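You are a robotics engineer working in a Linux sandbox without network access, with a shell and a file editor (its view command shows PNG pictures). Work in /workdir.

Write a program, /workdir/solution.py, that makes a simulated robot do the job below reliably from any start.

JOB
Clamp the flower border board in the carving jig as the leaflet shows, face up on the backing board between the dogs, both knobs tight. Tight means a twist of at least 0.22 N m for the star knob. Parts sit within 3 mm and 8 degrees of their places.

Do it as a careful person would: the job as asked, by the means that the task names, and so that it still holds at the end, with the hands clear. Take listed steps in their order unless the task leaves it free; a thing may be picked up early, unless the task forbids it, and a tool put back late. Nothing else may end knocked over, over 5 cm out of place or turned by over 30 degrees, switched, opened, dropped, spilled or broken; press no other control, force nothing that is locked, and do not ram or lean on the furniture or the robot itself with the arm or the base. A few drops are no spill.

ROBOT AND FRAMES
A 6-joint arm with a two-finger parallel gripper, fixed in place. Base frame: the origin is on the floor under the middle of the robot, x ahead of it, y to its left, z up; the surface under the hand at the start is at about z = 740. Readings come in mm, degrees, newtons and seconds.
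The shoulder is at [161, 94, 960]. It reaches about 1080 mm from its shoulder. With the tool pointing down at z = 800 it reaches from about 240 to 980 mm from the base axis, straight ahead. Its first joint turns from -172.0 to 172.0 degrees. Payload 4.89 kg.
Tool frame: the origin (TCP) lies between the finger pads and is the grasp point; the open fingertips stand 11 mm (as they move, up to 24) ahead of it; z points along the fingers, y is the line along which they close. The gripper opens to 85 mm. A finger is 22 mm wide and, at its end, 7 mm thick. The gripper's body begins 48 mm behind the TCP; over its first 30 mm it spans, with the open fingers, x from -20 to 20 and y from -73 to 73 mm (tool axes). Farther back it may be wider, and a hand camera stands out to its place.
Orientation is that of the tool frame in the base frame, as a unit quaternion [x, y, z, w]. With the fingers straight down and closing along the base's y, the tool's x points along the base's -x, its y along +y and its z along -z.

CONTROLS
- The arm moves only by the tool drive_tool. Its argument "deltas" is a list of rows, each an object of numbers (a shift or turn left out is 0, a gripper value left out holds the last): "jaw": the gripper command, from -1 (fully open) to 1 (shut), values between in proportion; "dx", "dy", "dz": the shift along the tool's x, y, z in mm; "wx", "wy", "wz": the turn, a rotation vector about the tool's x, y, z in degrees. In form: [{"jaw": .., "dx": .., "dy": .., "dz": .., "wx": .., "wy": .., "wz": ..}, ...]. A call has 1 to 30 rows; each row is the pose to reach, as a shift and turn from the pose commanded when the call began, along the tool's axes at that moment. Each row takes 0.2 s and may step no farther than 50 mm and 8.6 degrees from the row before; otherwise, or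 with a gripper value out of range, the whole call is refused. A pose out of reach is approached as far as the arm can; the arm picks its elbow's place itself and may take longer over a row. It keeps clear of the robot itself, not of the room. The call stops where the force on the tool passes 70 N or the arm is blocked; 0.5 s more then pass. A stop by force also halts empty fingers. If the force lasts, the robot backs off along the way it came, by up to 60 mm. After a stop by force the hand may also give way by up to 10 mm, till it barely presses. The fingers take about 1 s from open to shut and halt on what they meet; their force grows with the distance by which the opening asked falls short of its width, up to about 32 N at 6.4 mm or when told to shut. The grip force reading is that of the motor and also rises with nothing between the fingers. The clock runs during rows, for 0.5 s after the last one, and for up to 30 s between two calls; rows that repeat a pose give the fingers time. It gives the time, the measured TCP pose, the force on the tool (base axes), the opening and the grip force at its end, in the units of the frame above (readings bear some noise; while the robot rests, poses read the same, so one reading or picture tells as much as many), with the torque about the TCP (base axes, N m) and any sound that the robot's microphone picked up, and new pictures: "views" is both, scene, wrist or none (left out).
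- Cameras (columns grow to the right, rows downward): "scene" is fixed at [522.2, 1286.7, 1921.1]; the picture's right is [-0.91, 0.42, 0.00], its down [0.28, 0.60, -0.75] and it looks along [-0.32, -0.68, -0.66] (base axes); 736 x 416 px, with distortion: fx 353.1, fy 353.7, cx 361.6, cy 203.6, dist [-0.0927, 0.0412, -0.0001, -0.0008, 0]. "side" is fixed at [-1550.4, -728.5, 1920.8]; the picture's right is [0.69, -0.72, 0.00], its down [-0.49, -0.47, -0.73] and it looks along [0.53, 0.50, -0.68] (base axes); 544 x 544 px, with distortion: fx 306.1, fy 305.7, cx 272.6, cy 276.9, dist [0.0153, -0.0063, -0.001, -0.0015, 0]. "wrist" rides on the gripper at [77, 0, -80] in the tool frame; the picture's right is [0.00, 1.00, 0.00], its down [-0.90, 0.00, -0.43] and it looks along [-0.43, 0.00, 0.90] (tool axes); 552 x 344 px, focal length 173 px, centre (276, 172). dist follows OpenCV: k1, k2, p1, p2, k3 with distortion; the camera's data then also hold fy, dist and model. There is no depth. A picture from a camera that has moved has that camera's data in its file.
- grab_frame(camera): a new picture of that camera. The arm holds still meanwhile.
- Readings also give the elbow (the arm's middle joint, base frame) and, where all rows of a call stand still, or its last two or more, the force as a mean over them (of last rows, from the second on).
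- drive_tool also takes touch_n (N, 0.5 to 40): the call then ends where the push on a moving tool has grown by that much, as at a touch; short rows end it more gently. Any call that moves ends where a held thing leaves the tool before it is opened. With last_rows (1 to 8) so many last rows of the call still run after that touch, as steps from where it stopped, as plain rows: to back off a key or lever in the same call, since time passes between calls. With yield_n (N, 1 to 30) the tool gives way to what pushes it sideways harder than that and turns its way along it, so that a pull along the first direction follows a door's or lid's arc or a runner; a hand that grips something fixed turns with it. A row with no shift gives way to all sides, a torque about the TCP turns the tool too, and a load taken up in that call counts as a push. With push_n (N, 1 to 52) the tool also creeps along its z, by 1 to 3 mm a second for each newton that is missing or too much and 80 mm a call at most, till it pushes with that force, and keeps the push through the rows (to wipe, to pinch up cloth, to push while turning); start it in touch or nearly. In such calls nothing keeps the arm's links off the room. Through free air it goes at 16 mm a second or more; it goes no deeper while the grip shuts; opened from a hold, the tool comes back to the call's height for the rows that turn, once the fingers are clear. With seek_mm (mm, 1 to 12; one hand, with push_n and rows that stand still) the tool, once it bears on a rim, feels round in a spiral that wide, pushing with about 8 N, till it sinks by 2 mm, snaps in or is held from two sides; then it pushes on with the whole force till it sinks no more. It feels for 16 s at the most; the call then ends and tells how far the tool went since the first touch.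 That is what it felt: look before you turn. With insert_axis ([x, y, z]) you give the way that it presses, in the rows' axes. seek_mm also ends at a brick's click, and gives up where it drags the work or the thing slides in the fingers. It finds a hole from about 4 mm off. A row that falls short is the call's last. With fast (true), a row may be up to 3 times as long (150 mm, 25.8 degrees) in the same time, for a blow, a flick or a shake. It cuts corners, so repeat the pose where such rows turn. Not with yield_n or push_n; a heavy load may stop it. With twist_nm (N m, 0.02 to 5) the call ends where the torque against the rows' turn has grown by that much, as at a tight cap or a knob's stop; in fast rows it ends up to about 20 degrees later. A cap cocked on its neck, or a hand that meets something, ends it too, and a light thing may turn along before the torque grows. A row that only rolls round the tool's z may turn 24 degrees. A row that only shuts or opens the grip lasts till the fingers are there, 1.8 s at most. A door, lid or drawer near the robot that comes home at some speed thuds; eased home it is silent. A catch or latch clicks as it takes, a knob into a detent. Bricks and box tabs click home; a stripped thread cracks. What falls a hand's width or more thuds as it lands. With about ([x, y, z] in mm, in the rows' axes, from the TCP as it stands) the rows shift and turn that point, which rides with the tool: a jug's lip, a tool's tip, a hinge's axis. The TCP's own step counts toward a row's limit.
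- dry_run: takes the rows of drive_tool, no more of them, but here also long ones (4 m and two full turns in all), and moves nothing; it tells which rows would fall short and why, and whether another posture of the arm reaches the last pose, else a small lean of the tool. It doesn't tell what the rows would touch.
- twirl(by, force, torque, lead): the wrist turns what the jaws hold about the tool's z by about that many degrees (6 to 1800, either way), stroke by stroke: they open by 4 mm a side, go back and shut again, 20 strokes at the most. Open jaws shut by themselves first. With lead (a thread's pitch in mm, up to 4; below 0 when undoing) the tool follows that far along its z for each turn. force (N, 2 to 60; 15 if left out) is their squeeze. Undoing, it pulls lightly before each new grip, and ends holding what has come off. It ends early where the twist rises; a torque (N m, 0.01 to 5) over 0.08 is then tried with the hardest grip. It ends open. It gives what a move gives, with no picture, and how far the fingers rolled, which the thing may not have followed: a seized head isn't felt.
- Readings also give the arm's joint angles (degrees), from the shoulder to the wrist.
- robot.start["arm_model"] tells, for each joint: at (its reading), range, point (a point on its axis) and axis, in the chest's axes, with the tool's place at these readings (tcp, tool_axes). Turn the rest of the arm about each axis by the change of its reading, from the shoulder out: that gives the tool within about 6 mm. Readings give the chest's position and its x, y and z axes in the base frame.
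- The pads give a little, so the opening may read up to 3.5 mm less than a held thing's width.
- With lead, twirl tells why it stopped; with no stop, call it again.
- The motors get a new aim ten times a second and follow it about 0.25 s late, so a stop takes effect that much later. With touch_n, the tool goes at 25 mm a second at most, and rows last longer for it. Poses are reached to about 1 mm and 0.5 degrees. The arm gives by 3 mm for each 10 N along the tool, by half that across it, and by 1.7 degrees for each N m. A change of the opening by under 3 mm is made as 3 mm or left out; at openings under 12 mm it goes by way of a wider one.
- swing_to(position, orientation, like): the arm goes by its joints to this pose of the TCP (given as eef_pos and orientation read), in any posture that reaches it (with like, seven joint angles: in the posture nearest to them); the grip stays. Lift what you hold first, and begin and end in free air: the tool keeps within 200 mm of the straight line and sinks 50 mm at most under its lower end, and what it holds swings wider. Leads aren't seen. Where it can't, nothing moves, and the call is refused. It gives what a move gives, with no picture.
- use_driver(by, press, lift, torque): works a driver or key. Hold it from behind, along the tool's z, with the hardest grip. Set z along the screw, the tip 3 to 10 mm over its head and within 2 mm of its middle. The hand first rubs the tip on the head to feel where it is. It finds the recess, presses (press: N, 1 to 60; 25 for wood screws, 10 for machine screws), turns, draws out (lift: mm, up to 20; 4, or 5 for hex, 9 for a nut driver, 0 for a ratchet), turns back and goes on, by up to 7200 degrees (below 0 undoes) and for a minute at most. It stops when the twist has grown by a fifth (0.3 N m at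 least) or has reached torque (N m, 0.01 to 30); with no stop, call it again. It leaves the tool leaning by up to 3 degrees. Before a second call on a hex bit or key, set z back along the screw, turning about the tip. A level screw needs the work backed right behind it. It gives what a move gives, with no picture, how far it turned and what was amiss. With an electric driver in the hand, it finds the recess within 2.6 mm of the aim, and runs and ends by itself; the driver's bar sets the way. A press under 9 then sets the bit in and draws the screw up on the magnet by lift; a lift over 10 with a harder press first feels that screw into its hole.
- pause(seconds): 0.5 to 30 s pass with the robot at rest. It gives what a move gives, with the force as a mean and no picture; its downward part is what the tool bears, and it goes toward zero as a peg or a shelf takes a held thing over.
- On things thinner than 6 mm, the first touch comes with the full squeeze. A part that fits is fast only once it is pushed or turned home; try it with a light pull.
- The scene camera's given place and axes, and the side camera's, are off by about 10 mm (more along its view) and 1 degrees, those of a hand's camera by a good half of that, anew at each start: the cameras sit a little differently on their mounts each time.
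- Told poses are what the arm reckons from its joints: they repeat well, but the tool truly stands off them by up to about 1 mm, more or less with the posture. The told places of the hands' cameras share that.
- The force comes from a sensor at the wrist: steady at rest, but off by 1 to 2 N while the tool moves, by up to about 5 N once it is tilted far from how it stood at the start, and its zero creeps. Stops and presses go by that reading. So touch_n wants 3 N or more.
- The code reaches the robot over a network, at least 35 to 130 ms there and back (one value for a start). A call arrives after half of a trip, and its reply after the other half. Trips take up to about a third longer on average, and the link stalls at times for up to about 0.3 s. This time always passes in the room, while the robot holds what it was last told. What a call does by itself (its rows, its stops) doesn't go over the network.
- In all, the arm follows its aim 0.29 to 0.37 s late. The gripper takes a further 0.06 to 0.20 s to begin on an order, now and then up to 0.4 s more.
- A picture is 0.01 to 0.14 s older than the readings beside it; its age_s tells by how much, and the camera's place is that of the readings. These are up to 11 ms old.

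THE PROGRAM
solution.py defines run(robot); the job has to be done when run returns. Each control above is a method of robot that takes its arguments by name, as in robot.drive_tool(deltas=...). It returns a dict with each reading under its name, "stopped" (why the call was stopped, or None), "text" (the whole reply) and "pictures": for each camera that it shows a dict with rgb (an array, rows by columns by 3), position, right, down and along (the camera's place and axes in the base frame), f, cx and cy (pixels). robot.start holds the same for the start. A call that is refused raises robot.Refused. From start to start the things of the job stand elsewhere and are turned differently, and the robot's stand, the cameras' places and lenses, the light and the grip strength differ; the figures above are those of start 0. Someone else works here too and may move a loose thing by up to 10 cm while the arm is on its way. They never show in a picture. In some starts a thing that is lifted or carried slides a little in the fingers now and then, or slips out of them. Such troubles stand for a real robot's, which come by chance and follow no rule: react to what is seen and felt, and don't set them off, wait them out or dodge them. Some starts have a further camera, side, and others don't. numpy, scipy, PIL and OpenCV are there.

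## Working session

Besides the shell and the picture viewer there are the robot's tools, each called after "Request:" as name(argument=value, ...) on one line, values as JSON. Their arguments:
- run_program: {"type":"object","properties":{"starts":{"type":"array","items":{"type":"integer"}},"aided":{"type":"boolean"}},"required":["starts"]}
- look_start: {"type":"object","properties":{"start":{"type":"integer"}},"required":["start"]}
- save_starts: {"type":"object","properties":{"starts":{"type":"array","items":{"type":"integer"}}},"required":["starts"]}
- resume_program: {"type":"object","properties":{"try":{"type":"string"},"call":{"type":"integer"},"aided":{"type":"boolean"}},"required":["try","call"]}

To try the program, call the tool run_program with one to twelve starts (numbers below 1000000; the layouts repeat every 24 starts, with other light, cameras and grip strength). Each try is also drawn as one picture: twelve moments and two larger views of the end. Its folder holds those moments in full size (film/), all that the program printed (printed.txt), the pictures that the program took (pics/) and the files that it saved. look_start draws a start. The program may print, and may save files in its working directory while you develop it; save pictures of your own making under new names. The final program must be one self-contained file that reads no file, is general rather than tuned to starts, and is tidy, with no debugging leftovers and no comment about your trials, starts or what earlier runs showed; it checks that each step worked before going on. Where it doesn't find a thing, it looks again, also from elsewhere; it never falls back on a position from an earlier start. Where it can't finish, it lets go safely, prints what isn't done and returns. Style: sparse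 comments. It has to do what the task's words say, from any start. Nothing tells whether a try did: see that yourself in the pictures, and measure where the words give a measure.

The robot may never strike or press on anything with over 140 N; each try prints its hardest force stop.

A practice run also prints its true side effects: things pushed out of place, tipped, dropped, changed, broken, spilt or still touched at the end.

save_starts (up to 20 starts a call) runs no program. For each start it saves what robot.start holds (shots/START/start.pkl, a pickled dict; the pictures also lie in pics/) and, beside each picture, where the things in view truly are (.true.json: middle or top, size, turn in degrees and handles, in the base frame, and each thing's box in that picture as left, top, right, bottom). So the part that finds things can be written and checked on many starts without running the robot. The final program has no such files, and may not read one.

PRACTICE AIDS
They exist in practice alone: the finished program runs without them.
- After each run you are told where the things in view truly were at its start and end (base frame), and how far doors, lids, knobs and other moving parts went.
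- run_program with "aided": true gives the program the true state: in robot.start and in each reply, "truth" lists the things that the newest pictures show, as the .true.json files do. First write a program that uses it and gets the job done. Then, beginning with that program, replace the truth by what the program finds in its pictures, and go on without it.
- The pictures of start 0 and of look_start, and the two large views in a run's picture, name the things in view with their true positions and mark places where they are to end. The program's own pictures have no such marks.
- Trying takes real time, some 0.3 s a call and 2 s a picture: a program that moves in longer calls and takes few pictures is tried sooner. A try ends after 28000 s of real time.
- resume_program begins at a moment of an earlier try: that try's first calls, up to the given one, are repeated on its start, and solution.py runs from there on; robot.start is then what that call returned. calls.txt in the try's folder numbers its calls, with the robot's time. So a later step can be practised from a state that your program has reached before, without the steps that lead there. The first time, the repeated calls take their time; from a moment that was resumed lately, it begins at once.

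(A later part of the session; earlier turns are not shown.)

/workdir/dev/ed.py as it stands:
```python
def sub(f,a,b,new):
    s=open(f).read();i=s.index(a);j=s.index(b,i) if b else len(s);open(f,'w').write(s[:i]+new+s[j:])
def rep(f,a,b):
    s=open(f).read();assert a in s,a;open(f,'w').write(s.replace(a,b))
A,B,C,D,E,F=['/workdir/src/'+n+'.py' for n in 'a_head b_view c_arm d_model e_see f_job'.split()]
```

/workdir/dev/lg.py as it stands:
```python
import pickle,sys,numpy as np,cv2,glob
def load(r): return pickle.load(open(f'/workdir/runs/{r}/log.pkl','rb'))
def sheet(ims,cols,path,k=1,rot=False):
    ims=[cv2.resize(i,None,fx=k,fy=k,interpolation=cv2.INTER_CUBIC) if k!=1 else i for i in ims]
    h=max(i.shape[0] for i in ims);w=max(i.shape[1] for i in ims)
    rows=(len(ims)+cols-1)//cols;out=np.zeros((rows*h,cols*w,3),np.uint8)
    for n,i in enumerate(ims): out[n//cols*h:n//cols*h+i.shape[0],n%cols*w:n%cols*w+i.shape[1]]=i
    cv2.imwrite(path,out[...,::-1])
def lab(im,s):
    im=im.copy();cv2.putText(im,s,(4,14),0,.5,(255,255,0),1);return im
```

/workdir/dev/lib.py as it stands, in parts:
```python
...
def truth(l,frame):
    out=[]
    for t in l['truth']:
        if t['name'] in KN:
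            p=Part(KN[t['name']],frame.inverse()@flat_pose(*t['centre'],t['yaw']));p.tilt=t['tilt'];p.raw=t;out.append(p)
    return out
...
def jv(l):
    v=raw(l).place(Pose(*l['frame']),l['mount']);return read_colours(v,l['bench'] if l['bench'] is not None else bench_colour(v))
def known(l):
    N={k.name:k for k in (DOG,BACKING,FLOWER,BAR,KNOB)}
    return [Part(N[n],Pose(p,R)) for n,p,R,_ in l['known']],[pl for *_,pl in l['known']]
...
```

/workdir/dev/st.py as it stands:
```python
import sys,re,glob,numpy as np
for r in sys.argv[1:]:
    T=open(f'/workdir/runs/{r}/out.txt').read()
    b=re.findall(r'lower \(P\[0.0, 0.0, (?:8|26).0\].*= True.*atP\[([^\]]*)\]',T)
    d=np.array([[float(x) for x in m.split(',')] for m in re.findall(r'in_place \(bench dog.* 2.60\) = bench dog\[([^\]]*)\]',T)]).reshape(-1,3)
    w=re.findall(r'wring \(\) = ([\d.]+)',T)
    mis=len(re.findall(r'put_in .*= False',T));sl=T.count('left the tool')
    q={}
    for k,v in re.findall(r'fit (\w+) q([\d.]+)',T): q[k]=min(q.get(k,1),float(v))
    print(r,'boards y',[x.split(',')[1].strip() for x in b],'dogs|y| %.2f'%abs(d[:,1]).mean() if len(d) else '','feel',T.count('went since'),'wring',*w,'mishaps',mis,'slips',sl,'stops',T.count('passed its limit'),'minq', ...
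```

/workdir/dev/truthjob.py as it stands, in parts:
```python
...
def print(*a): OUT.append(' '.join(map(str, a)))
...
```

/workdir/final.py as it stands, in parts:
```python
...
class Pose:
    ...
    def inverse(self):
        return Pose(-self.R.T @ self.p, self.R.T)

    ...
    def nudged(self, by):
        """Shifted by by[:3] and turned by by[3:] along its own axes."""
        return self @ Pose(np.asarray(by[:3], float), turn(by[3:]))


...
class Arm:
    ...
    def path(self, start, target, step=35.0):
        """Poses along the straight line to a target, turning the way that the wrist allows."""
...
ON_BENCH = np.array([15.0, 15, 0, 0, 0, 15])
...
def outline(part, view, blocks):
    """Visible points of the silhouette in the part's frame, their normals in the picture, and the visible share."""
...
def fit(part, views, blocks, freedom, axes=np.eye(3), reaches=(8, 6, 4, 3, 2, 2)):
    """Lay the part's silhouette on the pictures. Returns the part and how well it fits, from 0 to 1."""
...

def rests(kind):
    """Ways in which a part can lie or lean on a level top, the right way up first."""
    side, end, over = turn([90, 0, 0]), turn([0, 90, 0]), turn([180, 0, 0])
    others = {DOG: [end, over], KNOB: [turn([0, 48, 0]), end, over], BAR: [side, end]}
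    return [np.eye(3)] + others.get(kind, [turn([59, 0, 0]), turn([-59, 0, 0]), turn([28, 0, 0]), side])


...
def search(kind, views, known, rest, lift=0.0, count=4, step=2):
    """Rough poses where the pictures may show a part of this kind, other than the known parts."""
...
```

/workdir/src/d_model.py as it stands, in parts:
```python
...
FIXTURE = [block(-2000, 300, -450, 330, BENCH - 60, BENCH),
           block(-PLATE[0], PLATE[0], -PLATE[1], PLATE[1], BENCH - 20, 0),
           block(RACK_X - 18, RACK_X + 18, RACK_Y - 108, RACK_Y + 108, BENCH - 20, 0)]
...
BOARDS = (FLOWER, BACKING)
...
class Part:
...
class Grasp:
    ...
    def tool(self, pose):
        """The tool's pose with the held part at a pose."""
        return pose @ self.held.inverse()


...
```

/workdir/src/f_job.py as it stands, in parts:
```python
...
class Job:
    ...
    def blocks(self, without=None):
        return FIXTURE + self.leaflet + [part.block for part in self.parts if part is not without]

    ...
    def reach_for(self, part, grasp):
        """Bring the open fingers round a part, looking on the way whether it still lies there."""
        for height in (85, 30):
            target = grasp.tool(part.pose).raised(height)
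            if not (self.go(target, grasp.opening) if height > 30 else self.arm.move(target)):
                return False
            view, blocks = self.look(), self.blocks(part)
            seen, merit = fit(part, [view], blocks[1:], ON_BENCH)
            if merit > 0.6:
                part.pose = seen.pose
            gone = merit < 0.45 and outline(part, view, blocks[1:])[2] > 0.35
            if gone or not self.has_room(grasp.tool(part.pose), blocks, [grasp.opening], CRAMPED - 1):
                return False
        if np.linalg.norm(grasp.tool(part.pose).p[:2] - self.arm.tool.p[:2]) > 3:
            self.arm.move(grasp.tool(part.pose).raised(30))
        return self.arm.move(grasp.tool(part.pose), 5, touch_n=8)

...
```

Request:
run_program(starts=[209,212,213,214,215,216,217,218,219,220,221,222], aided=true)

```text
start 209: the program ran to its end; ended at 959 s after 487 calls; force stops 0; side effects: none; picture: runs/047_start209/film.png
truly, at the start (base frame, mm): pale backing board middle [694.0, 20.0, 748.0], turned -123.0 degrees; flower border board middle [530.0, -217.0, 750.0], turned -131.0 degrees; bench dog middle [835.0, 11.0, 771.0], turned 45.0 degrees; bench dog middle [873.0, -28.0, 771.0], turned 45.0 degrees; bench dog middle [911.0, -66.0, 771.0], turned 45.0 degrees; bench dog middle [950.0, -104.0, 771.0], turned 45.0 degrees; clamp bar middle [473.0, -403.0, 748.0], turned -43.0 degrees; clamp bar middle [819.0, -313.0, 748.0], turned -154.0 degrees; star knob middle [573.0, -327.0, 751.0], turned 28.0 degrees; star knob middle [644.0, -365.0, 751.0], turned 65.0 degrees
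truly, at the end (base frame, mm): pale backing board middle [731.0, -193.0, 774.0], turned -135.0 degrees; flower border board middle [732.0, -194.0, 792.0], turned -135.0 degrees; bench dog middle [748.0, -119.0, 771.0], turned 45.0 degrees; bench dog middle [656.0, -211.0, 771.0], turned 46.0 degrees; bench dog middle [715.0, -269.0, 771.0], turned 45.0 degrees; bench dog middle [807.0, -177.0, 771.0], turned 45.0 degrees; clamp bar middle [647.0, -277.0, 810.0], turned 45.0 degrees; clamp bar middle [815.0, -110.0, 810.0], turned -135.0 degrees; star knob middle [648.0, -277.0, 829.0], turned 6.0 degrees; star knob middle [815.0, -110.0, 829.0], turned 8.0 degrees; short petal middle [409.0, -614.0, 748.0], turned -143.0 degrees; long petal middle [455.0, -660.0, 748.0], turned 57.0 degrees; short petal middle [501.0, -706.0, 748.0], turned -124.0 degrees; long petal middle [349.0, -675.0, 748.0], turned -137.0 degrees
The flower border board is clamped and both knobs are tight.

start 212: the program ran to its end; ended at 881 s after 397 calls; force stops 0; side effects: none; picture: runs/047_start212/film.png
truly, at the start (base frame, mm): pale backing board middle [697.0, 45.0, 748.0], turned -133.0 degrees; flower border board middle [493.0, -137.0, 750.0], turned -135.0 degrees; bench dog middle [800.0, 46.0, 771.0], turned 45.0 degrees; bench dog middle [838.0, 8.0, 771.0], turned 45.0 degrees; bench dog middle [876.0, -30.0, 771.0], turned 45.0 degrees; bench dog middle [914.0, -69.0, 771.0], turned 45.0 degrees; clamp bar middle [482.0, -368.0, 748.0], turned -167.0 degrees; clamp bar middle [762.0, -300.0, 748.0], turned 60.0 degrees; star knob middle [709.0, -351.0, 751.0], turned 72.0 degrees; star knob middle [600.0, -355.0, 751.0], turned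 -107.0 degrees; short petal middle [374.0, -579.0, 748.0], turned -143.0 degrees; long petal middle [420.0, -625.0, 748.0], turned 57.0 degrees
truly, at the end (base frame, mm): pale backing board middle [696.0, -158.0, 774.0], turned -135.0 degrees; flower border board middle [695.0, -159.0, 792.0], turned -135.0 degrees; bench dog middle [713.0, -83.0, 771.0], turned 45.0 degrees; bench dog middle [620.0, -175.0, 771.0], turned 46.0 degrees; bench dog middle [679.0, -233.0, 771.0], turned 45.0 degrees; bench dog middle [771.0, -142.0, 771.0], turned 45.0 degrees; clamp bar middle [612.0, -242.0, 810.0], turned -135.0 degrees; clamp bar middle [779.0, -74.0, 810.0], turned 45.0 degrees; star knob middle [779.0, -75.0, 829.0], turned 8.0 degrees; star knob middle [612.0, -242.0, 829.0], turned -175.0 degrees; short petal middle [374.0, -579.0, 748.0], turned -143.0 degrees; long petal middle [420.0, -625.0, 748.0], turned 57.0 degrees; short petal middle [466.0, -671.0, 748.0], turned -124.0 degrees; carving jig leaflet middle [914.0, -372.0, 873.0], turned -131.0 degrees; long petal middle [314.0, -639.0, 748.0], turned -137.0 degrees
The flower border board is clamped and both knobs are tight.

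start 213: the program ran to its end; ended at 865 s after 373 calls; force stops 0; side effects: none; picture: runs/047_start213/film.png
truly, at the start (base frame, mm): pale backing board middle [647.0, -33.0, 748.0], turned -135.0 degrees; flower border board middle [480.0, -208.0, 750.0], turned -149.0 degrees; bench dog middle [800.0, -25.0, 771.0], turned 45.0 degrees; bench dog middle [838.0, -63.0, 771.0], turned 45.0 degrees; bench dog middle [876.0, -101.0, 771.0], turned 45.0 degrees; bench dog middle [914.0, -139.0, 771.0], turned 45.0 degrees; clamp bar middle [564.0, -537.0, 748.0], turned 58.0 degrees; clamp bar middle [732.0, -397.0, 748.0], turned -14.0 degrees; star knob middle [525.0, -398.0, 751.0], turned 133.0 degrees; star knob middle [604.0, -462.0, 751.0], turned 102.0 degrees
truly, at the end (base frame, mm): pale backing board middle [696.0, -230.0, 774.0], turned -135.0 degrees; flower border board middle [696.0, -229.0, 792.0], turned -135.0 degrees; bench dog middle [713.0, -154.0, 771.0], turned 45.0 degrees; bench dog middle [620.0, -246.0, 771.0], turned 45.0 degrees; bench dog middle [679.0, -304.0, 771.0], turned 44.0 degrees; bench dog middle [771.0, -213.0, 771.0], turned 45.0 degrees; clamp bar middle [613.0, -313.0, 810.0], turned 45.0 degrees; clamp bar middle [779.0, -147.0, 810.0], turned 45.0 degrees; star knob middle [779.0, -146.0, 829.0], turned 85.0 degrees; star knob middle [612.0, -313.0, 829.0], turned 80.0 degrees; short petal middle [374.0, -650.0, 748.0], turned -143.0 degrees; long petal middle [420.0, -696.0, 748.0], turned 57.0 degrees; short petal middle [466.0, -742.0, 748.0], turned -124.0 degrees; long petal middle [314.0, -710.0, 748.0], turned -137.0 degrees; carving jig leaflet middle [903.0, -514.0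, 873.0], turned -126.0 degrees
The flower border board is clamped and both knobs are tight.

start 214: the program ran to its end; ended at 809 s after 378 calls; force stops 0; side effects: none; picture: runs/047_start214/film.png
truly, at the start (base frame, mm): pale backing board middle [653.0, -11.0, 748.0], turned -141.0 degrees; flower border board middle [499.0, -207.0, 750.0], turned -127.0 degrees; bench dog middle [800.0, -25.0, 771.0], turned 45.0 degrees; bench dog middle [838.0, -63.0, 771.0], turned 45.0 degrees; bench dog middle [876.0, -101.0, 771.0], turned 45.0 degrees; bench dog middle [914.0, -139.0, 771.0], turned 45.0 degrees; clamp bar middle [386.0, -381.0, 748.0], turned -170.0 degrees; clamp bar middle [715.0, -412.0, 748.0], turned -52.0 degrees; star knob middle [482.0, -343.0, 751.0], turned 145.0 degrees; star knob middle [558.0, -362.0, 751.0], turned 40.0 degrees
truly, at the end (base frame, mm): pale backing board middle [696.0, -230.0, 774.0], turned -135.0 degrees; flower border board middle [696.0, -229.0, 792.0], turned -135.0 degrees; bench dog middle [712.0, -154.0, 771.0], turned 45.0 degrees; bench dog middle [620.0, -246.0, 771.0], turned 45.0 degrees; bench dog middle [679.0, -304.0, 771.0], turned 45.0 degrees; bench dog middle [771.0, -212.0, 771.0], turned 45.0 degrees; clamp bar middle [612.0, -312.0, 810.0], turned -135.0 degrees; clamp bar middle [780.0, -145.0, 810.0], turned -135.0 degrees; star knob middle [612.0, -313.0, 829.0], turned 133.0 degrees; star knob middle [779.0, -146.0, 829.0], turned 11.0 degrees; short petal middle [374.0, -650.0, 748.0], turned -143.0 degrees; long petal middle [420.0, -696.0, 748.0], turned 57.0 degrees; short petal middle [466.0, -742.0, 748.0], turned -124.0 degrees; long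 petal middle [314.0, -710.0, 748.0], turned -137.0 degrees
The flower border board is clamped and both knobs are tight.

start 215: the program ran to its end; ended at 915 s after 397 calls; force stops 0; side effects: none; picture: runs/047_start215/film.png
truly, at the start (base frame, mm): pale backing board middle [759.0, -98.0, 748.0], turned 51.0 degrees; flower border board middle [540.0, -317.0, 750.0], turned 49.0 degrees; bench dog middle [870.0, -95.0, 771.0], turned 45.0 degrees; bench dog middle [909.0, -134.0, 771.0], turned 45.0 degrees; bench dog middle [947.0, -172.0, 771.0], turned 45.0 degrees; bench dog middle [985.0, -210.0, 771.0], turned 45.0 degrees; clamp bar middle [566.0, -406.0, 748.0], turned -164.0 degrees; clamp bar middle [719.0, -519.0, 748.0], turned -152.0 degrees; star knob middle [653.0, -479.0, 751.0], turned 61.0 degrees; star knob middle [577.0, -508.0, 751.0], turned 27.0 degrees
truly, at the end (base frame, mm): pale backing board middle [766.0, -299.0, 774.0], turned 45.0 degrees; flower border board middle [767.0, -300.0, 792.0], turned -135.0 degrees; bench dog middle [783.0, -225.0, 771.0], turned 44.0 degrees; bench dog middle [691.0, -317.0, 771.0], turned 46.0 degrees; bench dog middle [750.0, -375.0, 771.0], turned 44.0 degrees; bench dog middle [842.0, -283.0, 771.0], turned 45.0 degrees; clamp bar middle [684.0, -384.0, 810.0], turned -135.0 degrees; clamp bar middle [850.0, -216.0, 810.0], turned -135.0 degrees; star knob middle [850.0, -216.0, 829.0], turned 9.0 degrees; star knob middle [683.0, -383.0, 829.0], turned 11.0 degrees; short petal middle [445.0, -721.0, 748.0], turned -143.0 degrees; long petal middle [491.0, -767.0, 748.0], turned 57.0 degrees; short petal middle [537.0, -812.0, 748.0], turned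 -124.0 degrees; long petal middle [385.0, -781.0, 748.0], turned -137.0 degrees
The flower border board is clamped and both knobs are tight.

start 216: the program ran to its end; ended at 794 s after 344 calls; force stops 0; side effects: none; picture: runs/047_start216/film.png
truly, at the start (base frame, mm): pale backing board middle [709.0, -13.0, 748.0], turned -138.0 degrees; flower border board middle [526.0, -169.0, 750.0], turned -128.0 degrees; bench dog middle [870.0, 46.0, 771.0], turned 45.0 degrees; bench dog middle [909.0, 8.0, 771.0], turned 45.0 degrees; bench dog middle [947.0, -30.0, 771.0], turned 45.0 degrees; bench dog middle [985.0, -69.0, 771.0], turned 45.0 degrees; clamp bar middle [656.0, -409.0, 748.0], turned 165.0 degrees; clamp bar middle [493.0, -393.0, 748.0], turned 51.0 degrees; star knob middle [568.0, -276.0, 751.0], turned 140.0 degrees; star knob middle [785.0, -336.0, 751.0], turned 80.0 degrees
truly, at the end (base frame, mm): pale backing board middle [767.0, -158.0, 774.0], turned -135.0 degrees; flower border board middle [766.0, -158.0, 792.0], turned -135.0 degrees; bench dog middle [783.0, -84.0, 771.0], turned 46.0 degrees; bench dog middle [691.0, -175.0, 771.0], turned 45.0 degrees; bench dog middle [750.0, -233.0, 771.0], turned 44.0 degrees; bench dog middle [842.0, -142.0, 771.0], turned 54.0 degrees; clamp bar middle [850.0, -76.0, 810.0], turned -135.0 degrees; clamp bar middle [683.0, -241.0, 810.0], turned 45.0 degrees; star knob middle [683.0, -242.0, 829.0], turned 144.0 degrees; star knob middle [850.0, -75.0, 829.0], turned 88.0 degrees; short petal middle [445.0, -579.0, 748.0], turned -143.0 degrees; long petal middle [491.0, -625.0, 748.0], turned 57.0 degrees; carving jig leaflet middle [953.0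, -404.0, 873.0], turned -128.0 degrees; short petal middle [537.0, -671.0, 748.0], turned -124.0 degrees; long petal middle [385.0, -639.0, 748.0], turned -137.0 degrees
The flower border board is clamped and both knobs are tight.

start 217: the program ran to its end; ended at 827 s after 369 calls; force stops 0; side effects: none; picture: runs/047_start217/film.png
truly, at the start (base frame, mm): pale backing board middle [683.0, 35.0, 748.0], turned -133.0 degrees; flower border board middle [457.0, -225.0, 750.0], turned -136.0 degrees; bench dog middle [800.0, 46.0, 771.0], turned 45.0 degrees; bench dog middle [838.0, 8.0, 771.0], turned 45.0 degrees; bench dog middle [876.0, -31.0, 771.0], turned 45.0 degrees; bench dog middle [914.0, -69.0, 771.0], turned 45.0 degrees; clamp bar middle [760.0, -340.0, 748.0], turned 113.0 degrees; clamp bar middle [520.0, -355.0, 748.0], turned 135.0 degrees; star knob middle [600.0, -324.0, 751.0], turned 67.0 degrees; star knob middle [677.0, -436.0, 751.0], turned 57.0 degrees
truly, at the end (base frame, mm): pale backing board middle [696.0, -159.0, 774.0], turned -135.0 degrees; flower border board middle [697.0, -159.0, 792.0], turned -135.0 degrees; bench dog middle [713.0, -83.0, 771.0], turned 46.0 degrees; bench dog middle [620.0, -176.0, 771.0], turned 46.0 degrees; bench dog middle [679.0, -234.0, 771.0], turned 45.0 degrees; bench dog middle [771.0, -142.0, 771.0], turned 46.0 degrees; clamp bar middle [779.0, -74.0, 810.0], turned 45.0 degrees; clamp bar middle [613.0, -243.0, 810.0], turned -135.0 degrees; star knob middle [779.0, -75.0, 829.0], turned 8.0 degrees; star knob middle [612.0, -242.0, 829.0], turned 9.0 degrees; short petal middle [374.0, -579.0, 748.0], turned -143.0 degrees; long petal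 middle [420.0, -625.0, 748.0], turned 57.0 degrees; short petal middle [466.0, -671.0, 748.0], turned -124.0 degrees; carving jig leaflet middle [905.0, -429.0, 873.0], turned -135.0 degrees; long petal middle [314.0, -639.0, 748.0], turned -137.0 degrees
The flower border board is clamped and both knobs are tight.

start 218: the program ran to its end; ended at 884 s after 381 calls; force stops 0; side effects: none; picture: runs/047_start218/film.png
truly, at the start (base frame, mm): pale backing board middle [582.0, 53.0, 748.0], turned -140.0 degrees; flower border board middle [435.0, -171.0, 750.0], turned -130.0 degrees; bench dog middle [729.0, 46.0, 771.0], turned 45.0 degrees; bench dog middle [767.0, 8.0, 771.0], turned 45.0 degrees; bench dog middle [805.0, -30.0, 771.0], turned 45.0 degrees; bench dog middle [844.0, -69.0, 771.0], turned 45.0 degrees; clamp bar middle [376.0, -403.0, 748.0], turned 68.0 degrees; clamp bar middle [433.0, -296.0, 748.0], turned -72.0 degrees; star knob middle [523.0, -327.0, 751.0], turned 47.0 degrees; star knob middle [571.0, -392.0, 751.0], turned 68.0 degrees
truly, at the end (base frame, mm): pale backing board middle [625.0, -158.0, 774.0], turned -135.0 degrees; flower border board middle [625.0, -158.0, 792.0], turned -135.0 degrees; bench dog middle [642.0, -83.0, 771.0], turned 46.0 degrees; bench dog middle [550.0, -175.0, 771.0], turned 46.0 degrees; bench dog middle [608.0, -234.0, 771.0], turned 45.0 degrees; bench dog middle [700.0, -142.0, 771.0], turned 45.0 degrees; clamp bar middle [542.0, -242.0, 810.0], turned 45.0 degrees; clamp bar middle [708.0, -75.0, 810.0], turned -135.0 degrees; star knob middle [708.0, -75.0, 829.0], turned 11.0 degrees; star knob middle [542.0, -242.0, 829.0], turned 8.0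 degrees; short petal middle [303.0, -579.0, 748.0], turned -143.0 degrees; long petal middle [349.0, -625.0, 748.0], turned 57.0 degrees; carving jig leaflet middle [795.0, -428.0, 873.0], turned -131.0 degrees; short petal middle [395.0, -671.0, 748.0], turned -124.0 degrees; long petal middle [243.0, -639.0, 748.0], turned -137.0 degrees
The flower border board is clamped and both knobs are tight.

start 219: the program ran to its end; ended at 908 s after 397 calls; force stops 0; side effects: none; picture: runs/047_start219/film.png
truly, at the start (base frame, mm): pale backing board middle [731.0, 47.0, 748.0], turned -147.0 degrees; flower border board middle [526.0, -211.0, 750.0], turned -131.0 degrees; bench dog middle [870.0, 46.0, 771.0], turned 45.0 degrees; bench dog middle [909.0, 8.0, 771.0], turned 45.0 degrees; bench dog middle [947.0, -30.0, 771.0], turned 45.0 degrees; bench dog middle [985.0, -69.0, 771.0], turned 45.0 degrees; clamp bar middle [760.0, -353.0, 748.0], turned -175.0 degrees; clamp bar middle [914.0, -205.0, 748.0], turned 24.0 degrees; star knob middle [585.0, -270.0, 751.0], turned 62.0 degrees; star knob middle [648.0, -382.0, 751.0], turned 41.0 degrees
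truly, at the end (base frame, mm): pale backing board middle [767.0, -157.0, 774.0], turned -135.0 degrees; flower border board middle [767.0, -158.0, 792.0], turned -135.0 degrees; bench dog middle [783.0, -83.0, 771.0], turned 45.0 degrees; bench dog middle [691.0, -175.0, 771.0], turned 45.0 degrees; bench dog middle [750.0, -234.0, 771.0], turned 45.0 degrees; bench dog middle [842.0, -142.0, 771.0], turned 45.0 degrees; clamp bar middle [683.0, -242.0, 810.0], turned -135.0 degrees; clamp bar middle [850.0, -74.0, 810.0], turned 45.0 degrees; star knob middle [850.0, -75.0, 829.0], turned 9.0 degrees; star knob middle [683.0, -242.0, 829.0], turned 10.0 degrees; short petal middle [445.0, -579.0, 748.0], turned -143.0 degrees; long petal middle [491.0, -625.0, 748.0], turned 57.0 degrees; short petal middle [537.0, -671.0, 748.0], turned -124.0 degrees; carving jig leaflet middle [954.0, -451.0, 873.0], turned -154.0 degrees; long petal middle [385.0, -639.0, 748.0], turned -137.0 degrees
The flower border board is clamped and both knobs are tight.

start 220: the program ran to its end; ended at 824 s after 351 calls; force stops 0; side effects: none; picture: runs/047_start220/film.png
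truly, at the start (base frame, mm): pale backing board middle [775.0, 40.0, 748.0], turned 59.0 degrees; flower border board middle [593.0, -153.0, 750.0], turned -122.0 degrees; bench dog middle [906.0, 11.0, 771.0], turned 45.0 degrees; bench dog middle [944.0, -28.0, 771.0], turned 45.0 degrees; bench dog middle [982.0, -66.0, 771.0], turned 45.0 degrees; bench dog middle [1020.0, -104.0, 771.0], turned 45.0 degrees; clamp bar middle [566.0, -412.0, 748.0], turned -56.0 degrees; clamp bar middle [884.0, -313.0, 748.0], turned 175.0 degrees; star knob middle [650.0, -340.0, 751.0], turned 14.0 degrees; star knob middle [835.0, -383.0, 751.0], turned -53.0 degrees
truly, at the end (base frame, mm): pale backing board middle [802.0, -194.0, 774.0], turned 45.0 degrees; flower border board middle [803.0, -193.0, 792.0], turned -135.0 degrees; bench dog middle [819.0, -118.0, 771.0], turned 45.0 degrees; bench dog middle [726.0, -211.0, 771.0], turned 46.0 degrees; bench dog middle [785.0, -269.0, 771.0], turned 45.0 degrees; bench dog middle [877.0, -177.0, 771.0], turned 45.0 degrees; clamp bar middle [718.0, -277.0, 810.0], turned -135.0 degrees; clamp bar middle [886.0, -110.0, 810.0], turned -135.0 degrees; star knob middle [718.0, -277.0, 829.0], turned 24.0 degrees; star knob middle [885.0, -110.0, 829.0], turned -96.0 degrees; short petal middle [480.0, -614.0, 748.0], turned -143.0 degrees; long petal middle [526.0, -660.0, 748.0], turned 57.0 degrees; short petal middle [572.0, -706.0, 748.0], turned -124.0 degrees; carving jig leaflet middle [1001.0, -460.0, 873.0], turned -141.0 degrees; long petal middle [420.0, -675.0, 748.0], turned -137.0 degrees
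The flower border board is clamped and both knobs are tight.

start 221: the program ran to its end; ended at 919 s after 419 calls; force stops 0; side effects: none; picture: runs/047_start221/film.png
truly, at the start (base frame, mm): pale backing board middle [692.0, 8.0, 748.0], turned -129.0 degrees; flower border board middle [511.0, -202.0, 750.0], turned -141.0 degrees; bench dog middle [835.0, 11.0, 771.0], turned 45.0 degrees; bench dog middle [873.0, -28.0, 771.0], turned 45.0 degrees; bench dog middle [911.0, -66.0, 771.0], turned 45.0 degrees; bench dog middle [950.0, -104.0, 771.0], turned 45.0 degrees; clamp bar middle [692.0, -534.0, 748.0], turned 61.0 degrees; clamp bar middle [460.0, -385.0, 748.0], turned 118.0 degrees; star knob middle [685.0, -400.0, 751.0], turned 15.0 degrees; star knob middle [607.0, -385.0, 751.0], turned 22.0 degrees
truly, at the end (base frame, mm): pale backing board middle [731.0, -194.0, 774.0], turned -135.0 degrees; flower border board middle [732.0, -194.0, 792.0], turned -135.0 degrees; bench dog middle [748.0, -119.0, 771.0], turned 45.0 degrees; bench dog middle [656.0, -210.0, 771.0], turned 45.0 degrees; bench dog middle [714.0, -269.0, 771.0], turned 45.0 degrees; bench dog middle [806.0, -177.0, 771.0], turned 45.0 degrees; clamp bar middle [815.0, -111.0, 810.0], turned 45.0 degrees; clamp bar middle [648.0, -277.0, 810.0], turned 45.0 degrees; star knob middle [815.0, -110.0, 829.0], turned -50.0 degrees; star knob middle [648.0, -277.0, 829.0], turned 8.0 degrees; short petal middle [409.0, -614.0, 748.0], turned -143.0 degrees; long petal middle [455.0, -660.0, 748.0], turned 57.0 degrees; short petal middle [501.0, -706.0, 748.0], turned -124.0 degrees; long petal middle [349.0, -675.0, 748.0], turned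 -137.0 degrees
The flower border board is clamped and both knobs are tight.

start 222: the program ran to its end; ended at 847 s after 354 calls; force stops 0; side effects: none; picture: runs/047_start222/film.png
truly, at the start (base frame, mm): pale backing board middle [702.0, 36.0, 748.0], turned 66.0 degrees; flower border board middle [545.0, -163.0, 750.0], turned 44.0 degrees; bench dog middle [835.0, 10.0, 771.0], turned 45.0 degrees; bench dog middle [873.0, -28.0, 771.0], turned 45.0 degrees; bench dog middle [911.0, -66.0, 771.0], turned 45.0 degrees; bench dog middle [950.0, -104.0, 771.0], turned 45.0 degrees; clamp bar middle [375.0, -316.0, 748.0], turned -40.0 degrees; clamp bar middle [580.0, -348.0, 748.0], turned 15.0 degrees; star knob middle [730.0, -379.0, 751.0], turned 79.0 degrees; star knob middle [549.0, -421.0, 751.0], turned 75.0 degrees
truly, at the end (base frame, mm): pale backing board middle [732.0, -194.0, 774.0], turned 45.0 degrees; flower border board middle [731.0, -194.0, 792.0], turned -135.0 degrees; bench dog middle [748.0, -119.0, 771.0], turned 44.0 degrees; bench dog middle [656.0, -210.0, 771.0], turned 44.0 degrees; bench dog middle [714.0, -269.0, 771.0], turned 45.0 degrees; bench dog middle [806.0, -177.0, 771.0], turned 45.0 degrees; clamp bar middle [647.0, -278.0, 810.0], turned 45.0 degrees; clamp bar middle [815.0, -111.0, 810.0], turned 45.0 degrees; star knob middle [815.0, -110.0, 829.0], turned 87.0 degrees; star knob middle [648.0, -277.0, 829.0], turned 25.0 degrees; short petal middle [409.0, -615.0, 748.0], turned -143.0 degrees; long petal middle [455.0, -661.0, 748.0], turned 57.0 degrees; short petal middle [501.0, -707.0, 748.0], turned -124.0 degrees; long petal middle [349.0, -675.0, 748.0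], turned -137.0 degrees
The flower border board is clamped and both knobs are tight.
```

```bash
cd /workdir; python dev/st.py $(ls runs | grep ^047) | cut -c1-190; python dev/ev.py 047_start209 047_start221 | cut -c1-150 | head -40
```

```text
047_start209 boards y ['0.6', '-0.5'] dogs|y| 40.89 feel 2 wring 0.38 0.39 mishaps 2 slips 1 stops 0 minq reach 0.65 check 0.20 in_pl 0.70
047_start212 boards y ['-0.2', '0.2'] dogs|y| 40.99 feel 2 wring 0.39 0.40 mishaps 0 slips 0 stops 0 minq reach 0.85 check 0.80 in_pl 0.68
047_start213 boards y ['-0.4', '-0.1'] dogs|y| 41.04 feel 3 wring 0.43 0.40 mishaps 1 slips 0 stops 0 minq reach 0.03 check 0.65 in_pl 0.78
047_start214 boards y ['-0.5', '-0.2'] dogs|y| 41.04 feel 1 wring 0.40 0.40 mishaps 0 slips 0 stops 0 minq reach 0.87 check 0.82 in_pl 0.80
047_start215 boards y ['0.8', '-0.4'] dogs|y| 40.95 feel 1 wring 0.40 0.38 mishaps 1 slips 1 stops 0 minq reach 0.83 check 0.71 in_pl 0.77
047_start216 boards y ['-0.1', '0.7'] dogs|y| 40.64 feel 1 wring 0.36 0.39 mishaps 0 slips 0 stops 0 minq reach 0.86 check 0.70 in_pl 0.73
047_start217 boards y ['0.1', '-0.7'] dogs|y| 40.93 feel 2 wring 0.39 0.39 mishaps 0 slips 0 stops 0 minq reach 0.90 check 0.81 in_pl 0.78
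047_start218 boards y ['-0.3', '-0.3'] dogs|y| 40.67 feel 4 wring 0.39 0.40 mishaps 0 slips 0 stops 0 minq reach 0.84 check 0.61 in_pl 0.78
047_start219 boards y ['0.3', '0.0'] dogs|y| 40.92 feel 1 wring 0.42 0.38 mishaps 1 slips 0 stops 0 minq reach 0.01 check 0.67 in_pl 0.76
047_start220 boards y ['-0.2', '-0.5'] dogs|y| 41.02 feel 0 wring 0.44 0.40 mishaps 0 slips 0 stops 0 minq reach 0.87 check 0.82 in_pl 0.80
047_start221 boards y ['0.2', '-0.8'] dogs|y| 41.00 feel 3 wring 0.40 0.48 mishaps 1 slips 0 stops 0 minq reach 0.04 check 0.73 in_pl 0.70
047_start222 boards y ['0.3', '-0.4'] dogs|y| 40.84 feel 3 wring 0.40 0.38 mishaps 1 slips 0 stops 0 minq reach 0.00 check 0.81 in_pl 0.78
== 047_start209
36 t73 L14 lower True w23.9 atP[-65.9,41,5.1] tilt-0 q0.87
56 t100 L20 lower True w23.9 atP[64.1,41.9,5.3] tilt-1 q0.91
75 t123 L26 lower True w23.9 atP[-65.3,-40.7,4.7] tilt0 q0.89
94 t145 L32 lower True w23.9 atP[65.4,-41.6,4.9] tilt-12 q0.92
    line -0.20/0.06 -0.03/0.05 -0.33/0.06 -0.48/0.04 0.14/0.05 q0.87
123 t181 L43 lower True w56.1 atP[0,0.6,7.9] tilt0
    line 0.31/0.10 0.08/0.10 0.10/0.08 0.20/-0.01 0.35/0.10 q0.65
152 t218 L54 lower False w56.1 atP[0.4,0.2,43.4] tilt-0
    line 0.56/0.10 -0.79/0.09 0.55/0.12 0.18/0.10 0.15/0.09 q0.21
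165 t228 L60 lower False w56.1 atP[0.2,-0.4,43.7] tilt-0
    line -0.14/0.06 -0.43/0.06 0.42/0.07 0.59/0.05 0.68/0.06 q0.20
178 t237 L66 lower False w56.1 atP[0.3,-0.2,43.4] tilt-0
    line 0.72/0.07 q0.31
183 t247 L68 lower False w56.1 atP[-340.3,159.4,1.2] tilt0
201 t277 L74 survey
201 t277 L74 choose (flow[-413,160.1,-16]y0t0 G[0,0,13]w56/72 P[0,0,26] True)
209 t294 L76 pick False w31.9 tilt0 q1.00 q1.00
226 t323 L82 survey
226 t323 L82 choose (flow[-412.7,159.7,-16]y1t0 G[0,0,13]w56/72 P[0,0,26] True)
234 t341 L84 pick True w56.1 tilt-0 q1.00 q1.00
    line 0.33/0.11 -0.37/0.12 0.24/0.10 0.09/0.11 0.06/0.11 q0.97
249 t357 L90 lower True w56.1 atP[0.2,-0.5,26.3] tilt0
290 t412 L104 lower True w27.9 atP[-118.7,0.5,44] tilt-0 q0.82
312 t444 L112 lower True w34.4 atP[117.8,0,70.4] tilt-12 q0.82
387 t690 L113 wring () = 0.38
390 t692 L114 find_on_stud (knob[117.9,0.2,70]y-1t0) = True q0.98 q0.98 q0.98
390 t692 L114 tighten (knob[118,0,70]y0t0) = True
390 t692 L114 choose (knob[-204.8,17.2,-15]y-17t0 G[0,0,18.8]w34.4/50.4 P[-118,0,70] True)
397 t702 L116 pick True w34.4 tilt-0 q0.96 q0.96
404 t709 L119 lower True w34.4 atP[-118.6,-0.2,70.2] tilt-0 q0.99
479 t947 L120 wring () = 0.39
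482 t950 L121 find_on_stud (knob[-118.1,-0.4,70]y-1t0) = True q0.87 q0.87 q0.87
482 t950 L121 tighten (knob[-118,0,70]y0t0) = True
487 t959 L123 survey

== 047_start221
35 t68 L14 lower True w23.9 atP[-64.7,40.8,4.6] tilt0 q0.93
55 t92 L20 lower True w23.9 atP[65.1,41.4,4.7] tilt-0 q0.87
74 t116 L26 lower True w23.9 atP[-65.5,-40.5,4.8] tilt0 q0.91
```

```bash
cd /workdir; cat > /tmp/a.py <<'E'
import sys; sys.path.insert(0,'/workdir/dev')
from lib import *
L=load('047_start209')
I=(47,48,49,53,54,66)
sheet([lab(L[i]['pic']['rgb'],f"{i} {L[i]['tag']}") for i in I],3,'/workdir/v/a.png')
for i in list(range(46,56))+[60,66,67]:
    l=L[i];fr=Pose(*l['frame'])
    print(i,l['tag'],(fr.inverse()@Pose(*l['tool'])).p,[(p.pose.p,round(p.tilt)) for p in truth(l,fr) if p.kind in BOARDS])
E
python /tmp/a.py; grep -n -A22 'choose (flower' runs/047_start209/out.txt | cut -c1-170 | head -30
```

```text
46 reach_for [-178.21  125.97   82.71] [(array([ 0.13, -0.31,  8.4 ]), 0), (array([-159.18,  124.57,  -15.6 ]), 0)]
47 reach_for [-179.2   124.41   26.51] [(array([ 0.13, -0.31,  8.4 ]), 0), (array([-221.41,  128.71,  -15.6 ]), 0)]
48 check_grip [-18.97   0.16 102.91] [(array([ 0.13, -0.31,  8.4 ]), 0), (array([-70.58,  -0.43,  90.4 ]), 1)]
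49 line_up [-18.97   0.16 102.91] [(array([ 0.13, -0.31,  8.4 ]), 0), (array([-70.58,  -0.43,  90.4 ]), 1)]
50 line_up [-20.17  -0.05  96.01] [(array([ 0.13, -0.31,  8.4 ]), 0), (array([-71.28,  -1.14,  83.4 ]), 1)]
51 line_up [-20.17  -0.05  90.41] [(array([ 0.13, -0.31,  8.4 ]), 0), (array([-71.99,  -0.44,  78.4 ]), 1)]
52 line_up [-20.17   0.09  82.51] [(array([ 0.13, -0.31,  8.4 ]), 0), (array([-71.28,  -1.14,  74.4 ]), 5)]
53 line_up [-19.61   0.23  75.11] [(array([ 0.13, -0.31,  8.4 ]), 0), (array([-69.87,  -1.14,  71.4 ]), 9)]
54 check_grip [-19.04   0.37 103.01] [(array([ 0.13, -0.31,  8.4 ]), 0), (array([-66.33,  -0.43, 108.4 ]), 19)]
55 line_up [-19.04   0.37 103.01] [(array([ 0.13, -0.31,  8.4 ]), 0), (array([-66.33,  -0.43, 108.4 ]), 19)]
60 check_grip [-19.39  -0.12 102.61] [(array([ 0.13, -0.31,  8.4 ]), 0), (array([-67.04,  -1.14, 108.4 ]), 19)]
66 check_grip [-359.57  160.74  103.51] [(array([ 0.13, -0.31,  8.4 ]), 0), (array([-406.72,  159.51,  109.4 ]), 19)]
67 line_up [-359.57  160.74  103.51] [(array([ 0.13, -0.31,  8.4 ]), 0), (array([-406.72,  159.51,  109.4 ]), 19)]
82:131 t193 L46 choose (flower board[0.0, 0.0, 26.0]y0t0 (2.40)) = (flower board[-158.3, 126.2, -16.0]y4t0 G[20.0, 0.0, 13.0]w56/72 P[0.0, 0.0, 26.0] True)  
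83-    fit reach_for q1.00 [-0.8, -0.1, 0.0] [0.0, 0.0, -0.0]
84-    fit reach_for q0.65 [-7.7, 6.8, 0.0] [0.0, 0.0, -0.1]
85-137 t203 L48 reach_for (flower board[-158.3, 126.2, -16.0]y4t0 G[20.0, 0.0, 13.0]w56/72) = True  
86-139 t207 L48 pick (flower board[-158.3, 126.2, -16.0]y4t0 G[20.0, 0.0, 13.0]w56/72) = True w56.1 tilt-0 
87-    fit check_grip q0.65 [-0.0, -0.1, 0.0] [-0.0, 0.2, -0.3]
88-142 t211 L49 check_grip () = False G[19.5, 0.0, 13.0]w56/72 
89-    line 0.31/0.10 0.08/0.10 0.10/0.08 0.20/-0.01 0.35/0.10
90-152 t218 L54 lower (P[0.0, 0.0, 26.0] True 2) = False w56.1 atP[0.4, 0.2, 43.4] tilt-0 
91-    fit check_grip q0.21 [0.0, 0.7, -1.8] [-0.0, 15.2, 0.5]
92-155 t220 L55 check_grip () = False G[19.5, 0.0, 13.0]w56/72 
93-    line 0.56/0.10 -0.79/0.09 0.55/0.12 0.18/0.10 0.15/0.09
94-165 t228 L60 lower (P[0.0, 0.0, 26.0] True 5.50) = False w56.1 atP[0.2, -0.4, 43.7] tilt-0 
95-    fit check_grip q0.20 [-0.0, 1.0, -0.2] [-0.0, 13.4, 0.9]
96-168 t230 L61 check_grip () = False G[19.5, 0.0, 13.0]w56/72 
97-    line -0.14/0.06 -0.43/0.06 0.42/0.07 0.59/0.05 0.68/0.06
98-178 t237 L66 lower (P[0.0, 0.0, 26.0] True 5.50) = False w56.1 atP[0.3, -0.2, 43.4] tilt-0 
99-    fit check_grip q0.31 [0.0, -0.0, -5.4] [-0.0, 18.6, -0.1]
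100-181 t242 L67 check_grip () = False G[19.5, 0.0, 13.0]w56/72 
101-    line 0.72/0.07
102-183 t247 L68 lower (P[-340.0, 160.0, -16.0] False) = False w56.1 atP[-340.3, 159.4, 1.2] tilt0 
103-186 t251 L68 put_aside () = None  
104-186 t251 L68 put_in (flower board[0.0, 0.0, 26.0]y0t0 (2.40)) = False  
--
116:201 t277 L74 choose (flower board[0.0, 0.0, 26.0]y0t0 (2.40 0.60)) = (flower board[-413.0, 160.1, -16.0]y0t0 G[0.0, 0.0, 13.0]w56/72 P[0.0, 0.0, 26.0] True)  
117-    fit reach_for q1.00 [-0.7, 0.0, 0.0] [0.0, 0.0, -0.0]
118-    fit reach_for q1.00 [0.0, -0.0, 0.0] [0.0, 0.0, 0.0]
119-207 t291 L76 reach_for (flower board[-413.0, 160.1, -16.0]y0t0 G[0.0, 0.0, 13.0]w56/72) = True  
120-      > 209 drive_tool 294.3 ['stopped in row 5: the held thing left the tool; the commanded pose is now the measured one']
121-209 t294 L76 pick (flower board[-413.0, 160.1, -16.0]y0t0 G[0.0, 0.0, 13.0]w56/72) = False w31.9 tilt0 
```

View /workdir/v/a.png

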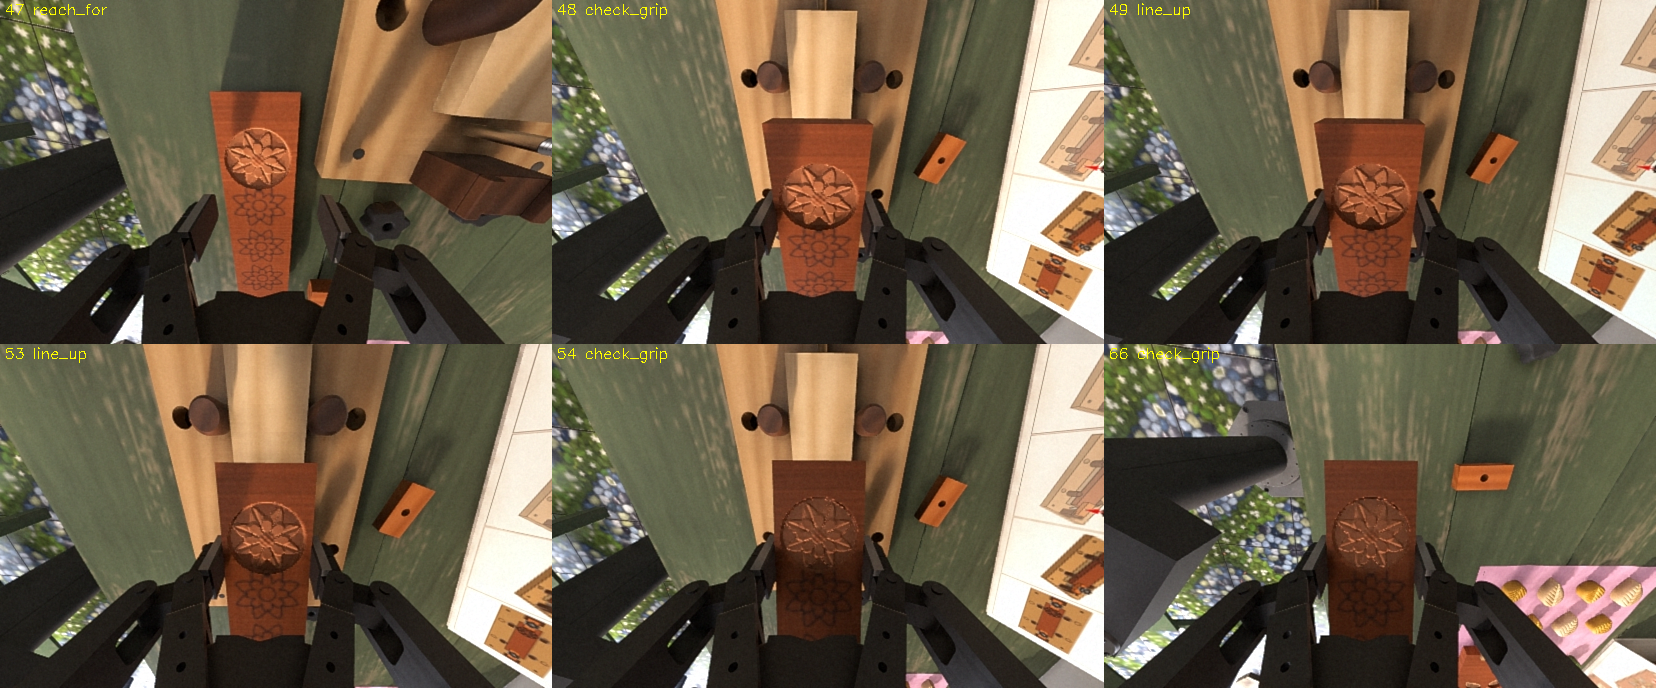

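```bash
cd /workdir; cat > /tmp/rf.py <<'E'
import re,glob,numpy as np,collections
R=collections.defaultdict(list);G=collections.defaultdict(list)
for f in sorted(glob.glob('/workdir/runs/0[34][0679]_start*/out.txt')+glob.glob('/workdir/runs/047*/out.txt')):
    q=[];kind=None;r=f.split('/')[3]
    for l in open(f):
        m=re.match(r'\s+fit reach_for q([\d.]+)',l)
        if m: q.append(float(m[1]))
        m=re.search(r'L(\d+) reach_for \((\w+ \w+)\[.*= (\w+)',l)
        if m: kind=m[2];R[kind].append((min(q or [9]),q,r,m[1],m[3]));q=[]
        m=re.match(r'\s+fit check_grip q([\d.]+)',l)
        if m: G[kind].append((float(m[1]),r))
for k in R:
    a=sorted(set((x[0],tuple(x[1]),*x[2:]) for x in R[k]));print(k,len(a),[(x[1],x[2][4:].replace('start',''),x[4][0]) for x in a if x[0]<.84][:14])
    print('   grip',[(x[0],x[1].replace('_start',':')) for x in sorted(set(G[k])) if x[0]<.8][:12])
E
python /tmp/rf.py | tr -d "'"
```

```text
bench dog 202 [((0.55, 0.49), 209, T), ((0.58, 0.55), 209, T), ((0.57, 0.62), 209, T), ((0.8, 0.74), 200, T), ((0.79, 0.87), 209, T), ((0.94, 0.79), 104, T), ((0.95, 0.81), 210, T), ((0.99, 0.81), 107, T), ((0.96, 0.82), 116, T), ((0.94, 0.83), 215, T)]
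   grip [(0.0, 036:103), (0.0, 036:22), (0.06, 036:22), (0.1, 036:22), (0.11, 036:22), (0.11, 046:209), (0.12, 046:209), (0.14, 046:209), (0.16, 046:209), (0.21, 046:209), (0.27, 046:209), (0.31, 046:209)]
backing board 55 [((1.0, 0.01), 219, F), ((1.0, 0.03), 213, F), ((1.0, 0.04), 221, F), ((1.0, 0.33), 204, F)]
   grip [(0.46, 036:22), (0.6, 036:22), (0.61, 046:202), (0.65, 040:120), (0.65, 047:213), (0.66, 037:106), (0.68, 040:115), (0.68, 046:207), (0.68, 047:219), (0.72, 036:103), (0.72, 037:22), (0.73, 037:103)]
flower board 55 [((1.0, 0.38), 109, F), ((1.0, 0.65), 209, T)]
   grip [(0.2, 047:209), (0.21, 047:209), (0.31, 047:209), (0.65, 047:209), (0.67, 036:22), (0.67, 040:119), (0.67, 047:219), (0.69, 036:105), (0.71, 037:110), (0.71, 046:207), (0.71, 047:215), (0.73, 040:107)]
clamp bar 100 [((0.94, 0.0), 208, F), ((0.94, 0.0), 222, F), ((0.99, 0.0), 200, F)]
   grip [(0.42, 046:211), (0.61, 047:218), (0.68, 046:210), (0.69, 047:213), (0.7, 037:107), (0.7, 040:116), (0.7, 046:200), (0.7, 047:216), (0.72, 040:107), (0.72, 040:117), (0.72, 040:118), (0.73, 037:103)]
star knob 101 [((0.94, 0.0), 201, F), ((0.96, 0.0), 103, F), ((0.75, 0.89), 115, T), ((0.76, 0.75), 208, T), ((0.82, 0.83), 208, T), ((0.87, 0.83), 22, T)]
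   grip [(0.69, 046:208), (0.7, 046:208), (0.77, 037:109)]
```

```bash
cd /workdir; python - <<'E'
import sys; sys.path.insert(0,'/workdir/dev')
from ed import *
rep(E,'''def rests(kind):''','''def fit_lengthwise(part, view, blocks):
    """How well a long part fits at best when it is shifted along its length."""
    guesses = [part.pose.nudged([by, 0, 0, 0, 0, 0]) for by in np.linspace(-1, 1, 22) * part.kind.half[0]]
    return max(fit(Part(part.kind, guess), [view], blocks, ON_BENCH)[1] for guess in guesses)


def rests(kind):''')
rep(F,'''            gone = merit < 0.45 and outline(part, view, blocks[1:])[2] > 0.35
''','''            gone = merit < 0.45 and outline(part, view, blocks[1:])[2] > 0.35
            if merit < 0.8 and not part.kind.round:
                gone = gone or fit_lengthwise(part, view, blocks[1:]) > max(merit + 0.15, 0.8)
''')
E
cat > /tmp/a.py <<'E'
import sys; sys.path.insert(0,'/workdir/dev')
from lib import *
for r in ('047_start209','047_start212','047_start213','047_start218'):
    L=load(r)
    for i,l in enumerate(L):
        if l['tag']!='reach_for' or L[i-1]['tag']!='reach_for': continue
        v=jv(l);K,pl=known(l);p=min((k for k,q in zip(K,pl) if not q),key=lambda k:np.linalg.norm(k.pose.p[:2]-v.tool.p[:2]))
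        if p.kind.round: continue
        bl=FIXTURE[1:]+[k.block for k in K if k is not p];s,m=fit(p,[v],bl,ON_BENCH);t=time.time();b=fit_lengthwise(s if m>.6 else p,v,bl);t=time.time()-t
        sim=[]
        for by in (-.9,-.5,-.15,.15,.5,.9):
            q=Part(p.kind,p.pose.nudged([by*p.kind.half[0],0,0,0,0,0]));s2,m2=fit(q,[v],bl,ON_BENCH)
            off=np.linalg.norm(s2.pose.p-p.pose.p)
            gone=m2<.45 or (m2<.8 and fit_lengthwise(s2 if m2>.6 else q,v,bl)>max(m2+.15,.8))
            sim.append('%.2f%s'%(m2,'G' if gone else 'ok' if off<2.5 and m2>.6 else '!!%d'%off))
        print(r[-3:],i,p.kind.name[:5],'%.2f %.2f %.1fs'%(m,b,t),*sim)
E
python /tmp/a.py
```

```text
209 36 backi 1.00 1.00 0.3s 0.53G 0.58G 0.49G 1.00ok 0.67G 0.67G
209 47 flowe 0.65 0.98 0.3s 0.67G 0.98!!58 0.65G 0.64G 0.54G 0.43G
209 75 flowe 1.00 1.00 0.3s 0.63G 0.67G 0.54G 1.00ok 0.78G 0.76G
209 83 flowe 1.00 1.00 0.3s 0.62G 0.69G 0.53G 1.00ok 0.78G 0.78G
209 94 clamp 0.98 0.98 0.3s 0.30G 0.56G 0.98ok 0.98ok 0.39G 0.23G
209 100 clamp 0.93 0.93 0.2s 0.32G 0.66G 0.93ok 0.93ok 0.36G 0.24G
212 36 backi 1.00 1.00 0.3s 0.33G 0.41G 0.48G 1.00ok 0.67G 0.68G
212 47 flowe 1.00 1.00 0.3s 0.79G 0.76G 0.74G 0.49G 0.45G 0.37G
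212 58 clamp 1.00 1.00 0.3s 0.35G 0.57G 1.00ok 1.00ok 0.37G 0.24G
212 64 clamp 0.90 0.90 0.3s 0.37G 0.47G 0.90ok 0.90ok 0.39G 0.22G
213 36 backi 0.03 0.19 0.3s 0.01G 0.02G 0.03G 0.04G 0.19G 0.07G
213 44 backi 1.00 1.00 0.3s 0.65G 0.65G 1.00ok 1.00ok 0.41G 0.42G
213 55 flowe 1.00 1.00 0.3s 0.76G 0.76G 1.00ok 0.50G 0.47G 0.53G
213 66 clamp 1.00 1.00 0.3s 0.32G 0.57G 1.00ok 1.00ok 0.37G 0.29G
213 72 clamp 1.00 1.00 0.3s 0.34G 0.57G 1.00ok 1.00ok 0.36G 0.24G
218 36 backi 0.99 0.99 0.3s 0.31G 0.41G 0.99ok 0.99ok 0.68G 0.68G
218 47 flowe 1.00 1.00 0.3s 0.31G 0.44G 0.62G 0.71G 0.85!!49 0.79G
218 58 clamp 0.99 0.99 0.2s 0.32G 0.56G 0.99ok 0.99ok 0.36G 0.24G
218 64 clamp 1.00 1.00 0.3s 0.32G 0.56G 1.00ok 1.00ok 0.35G 0.22G
```

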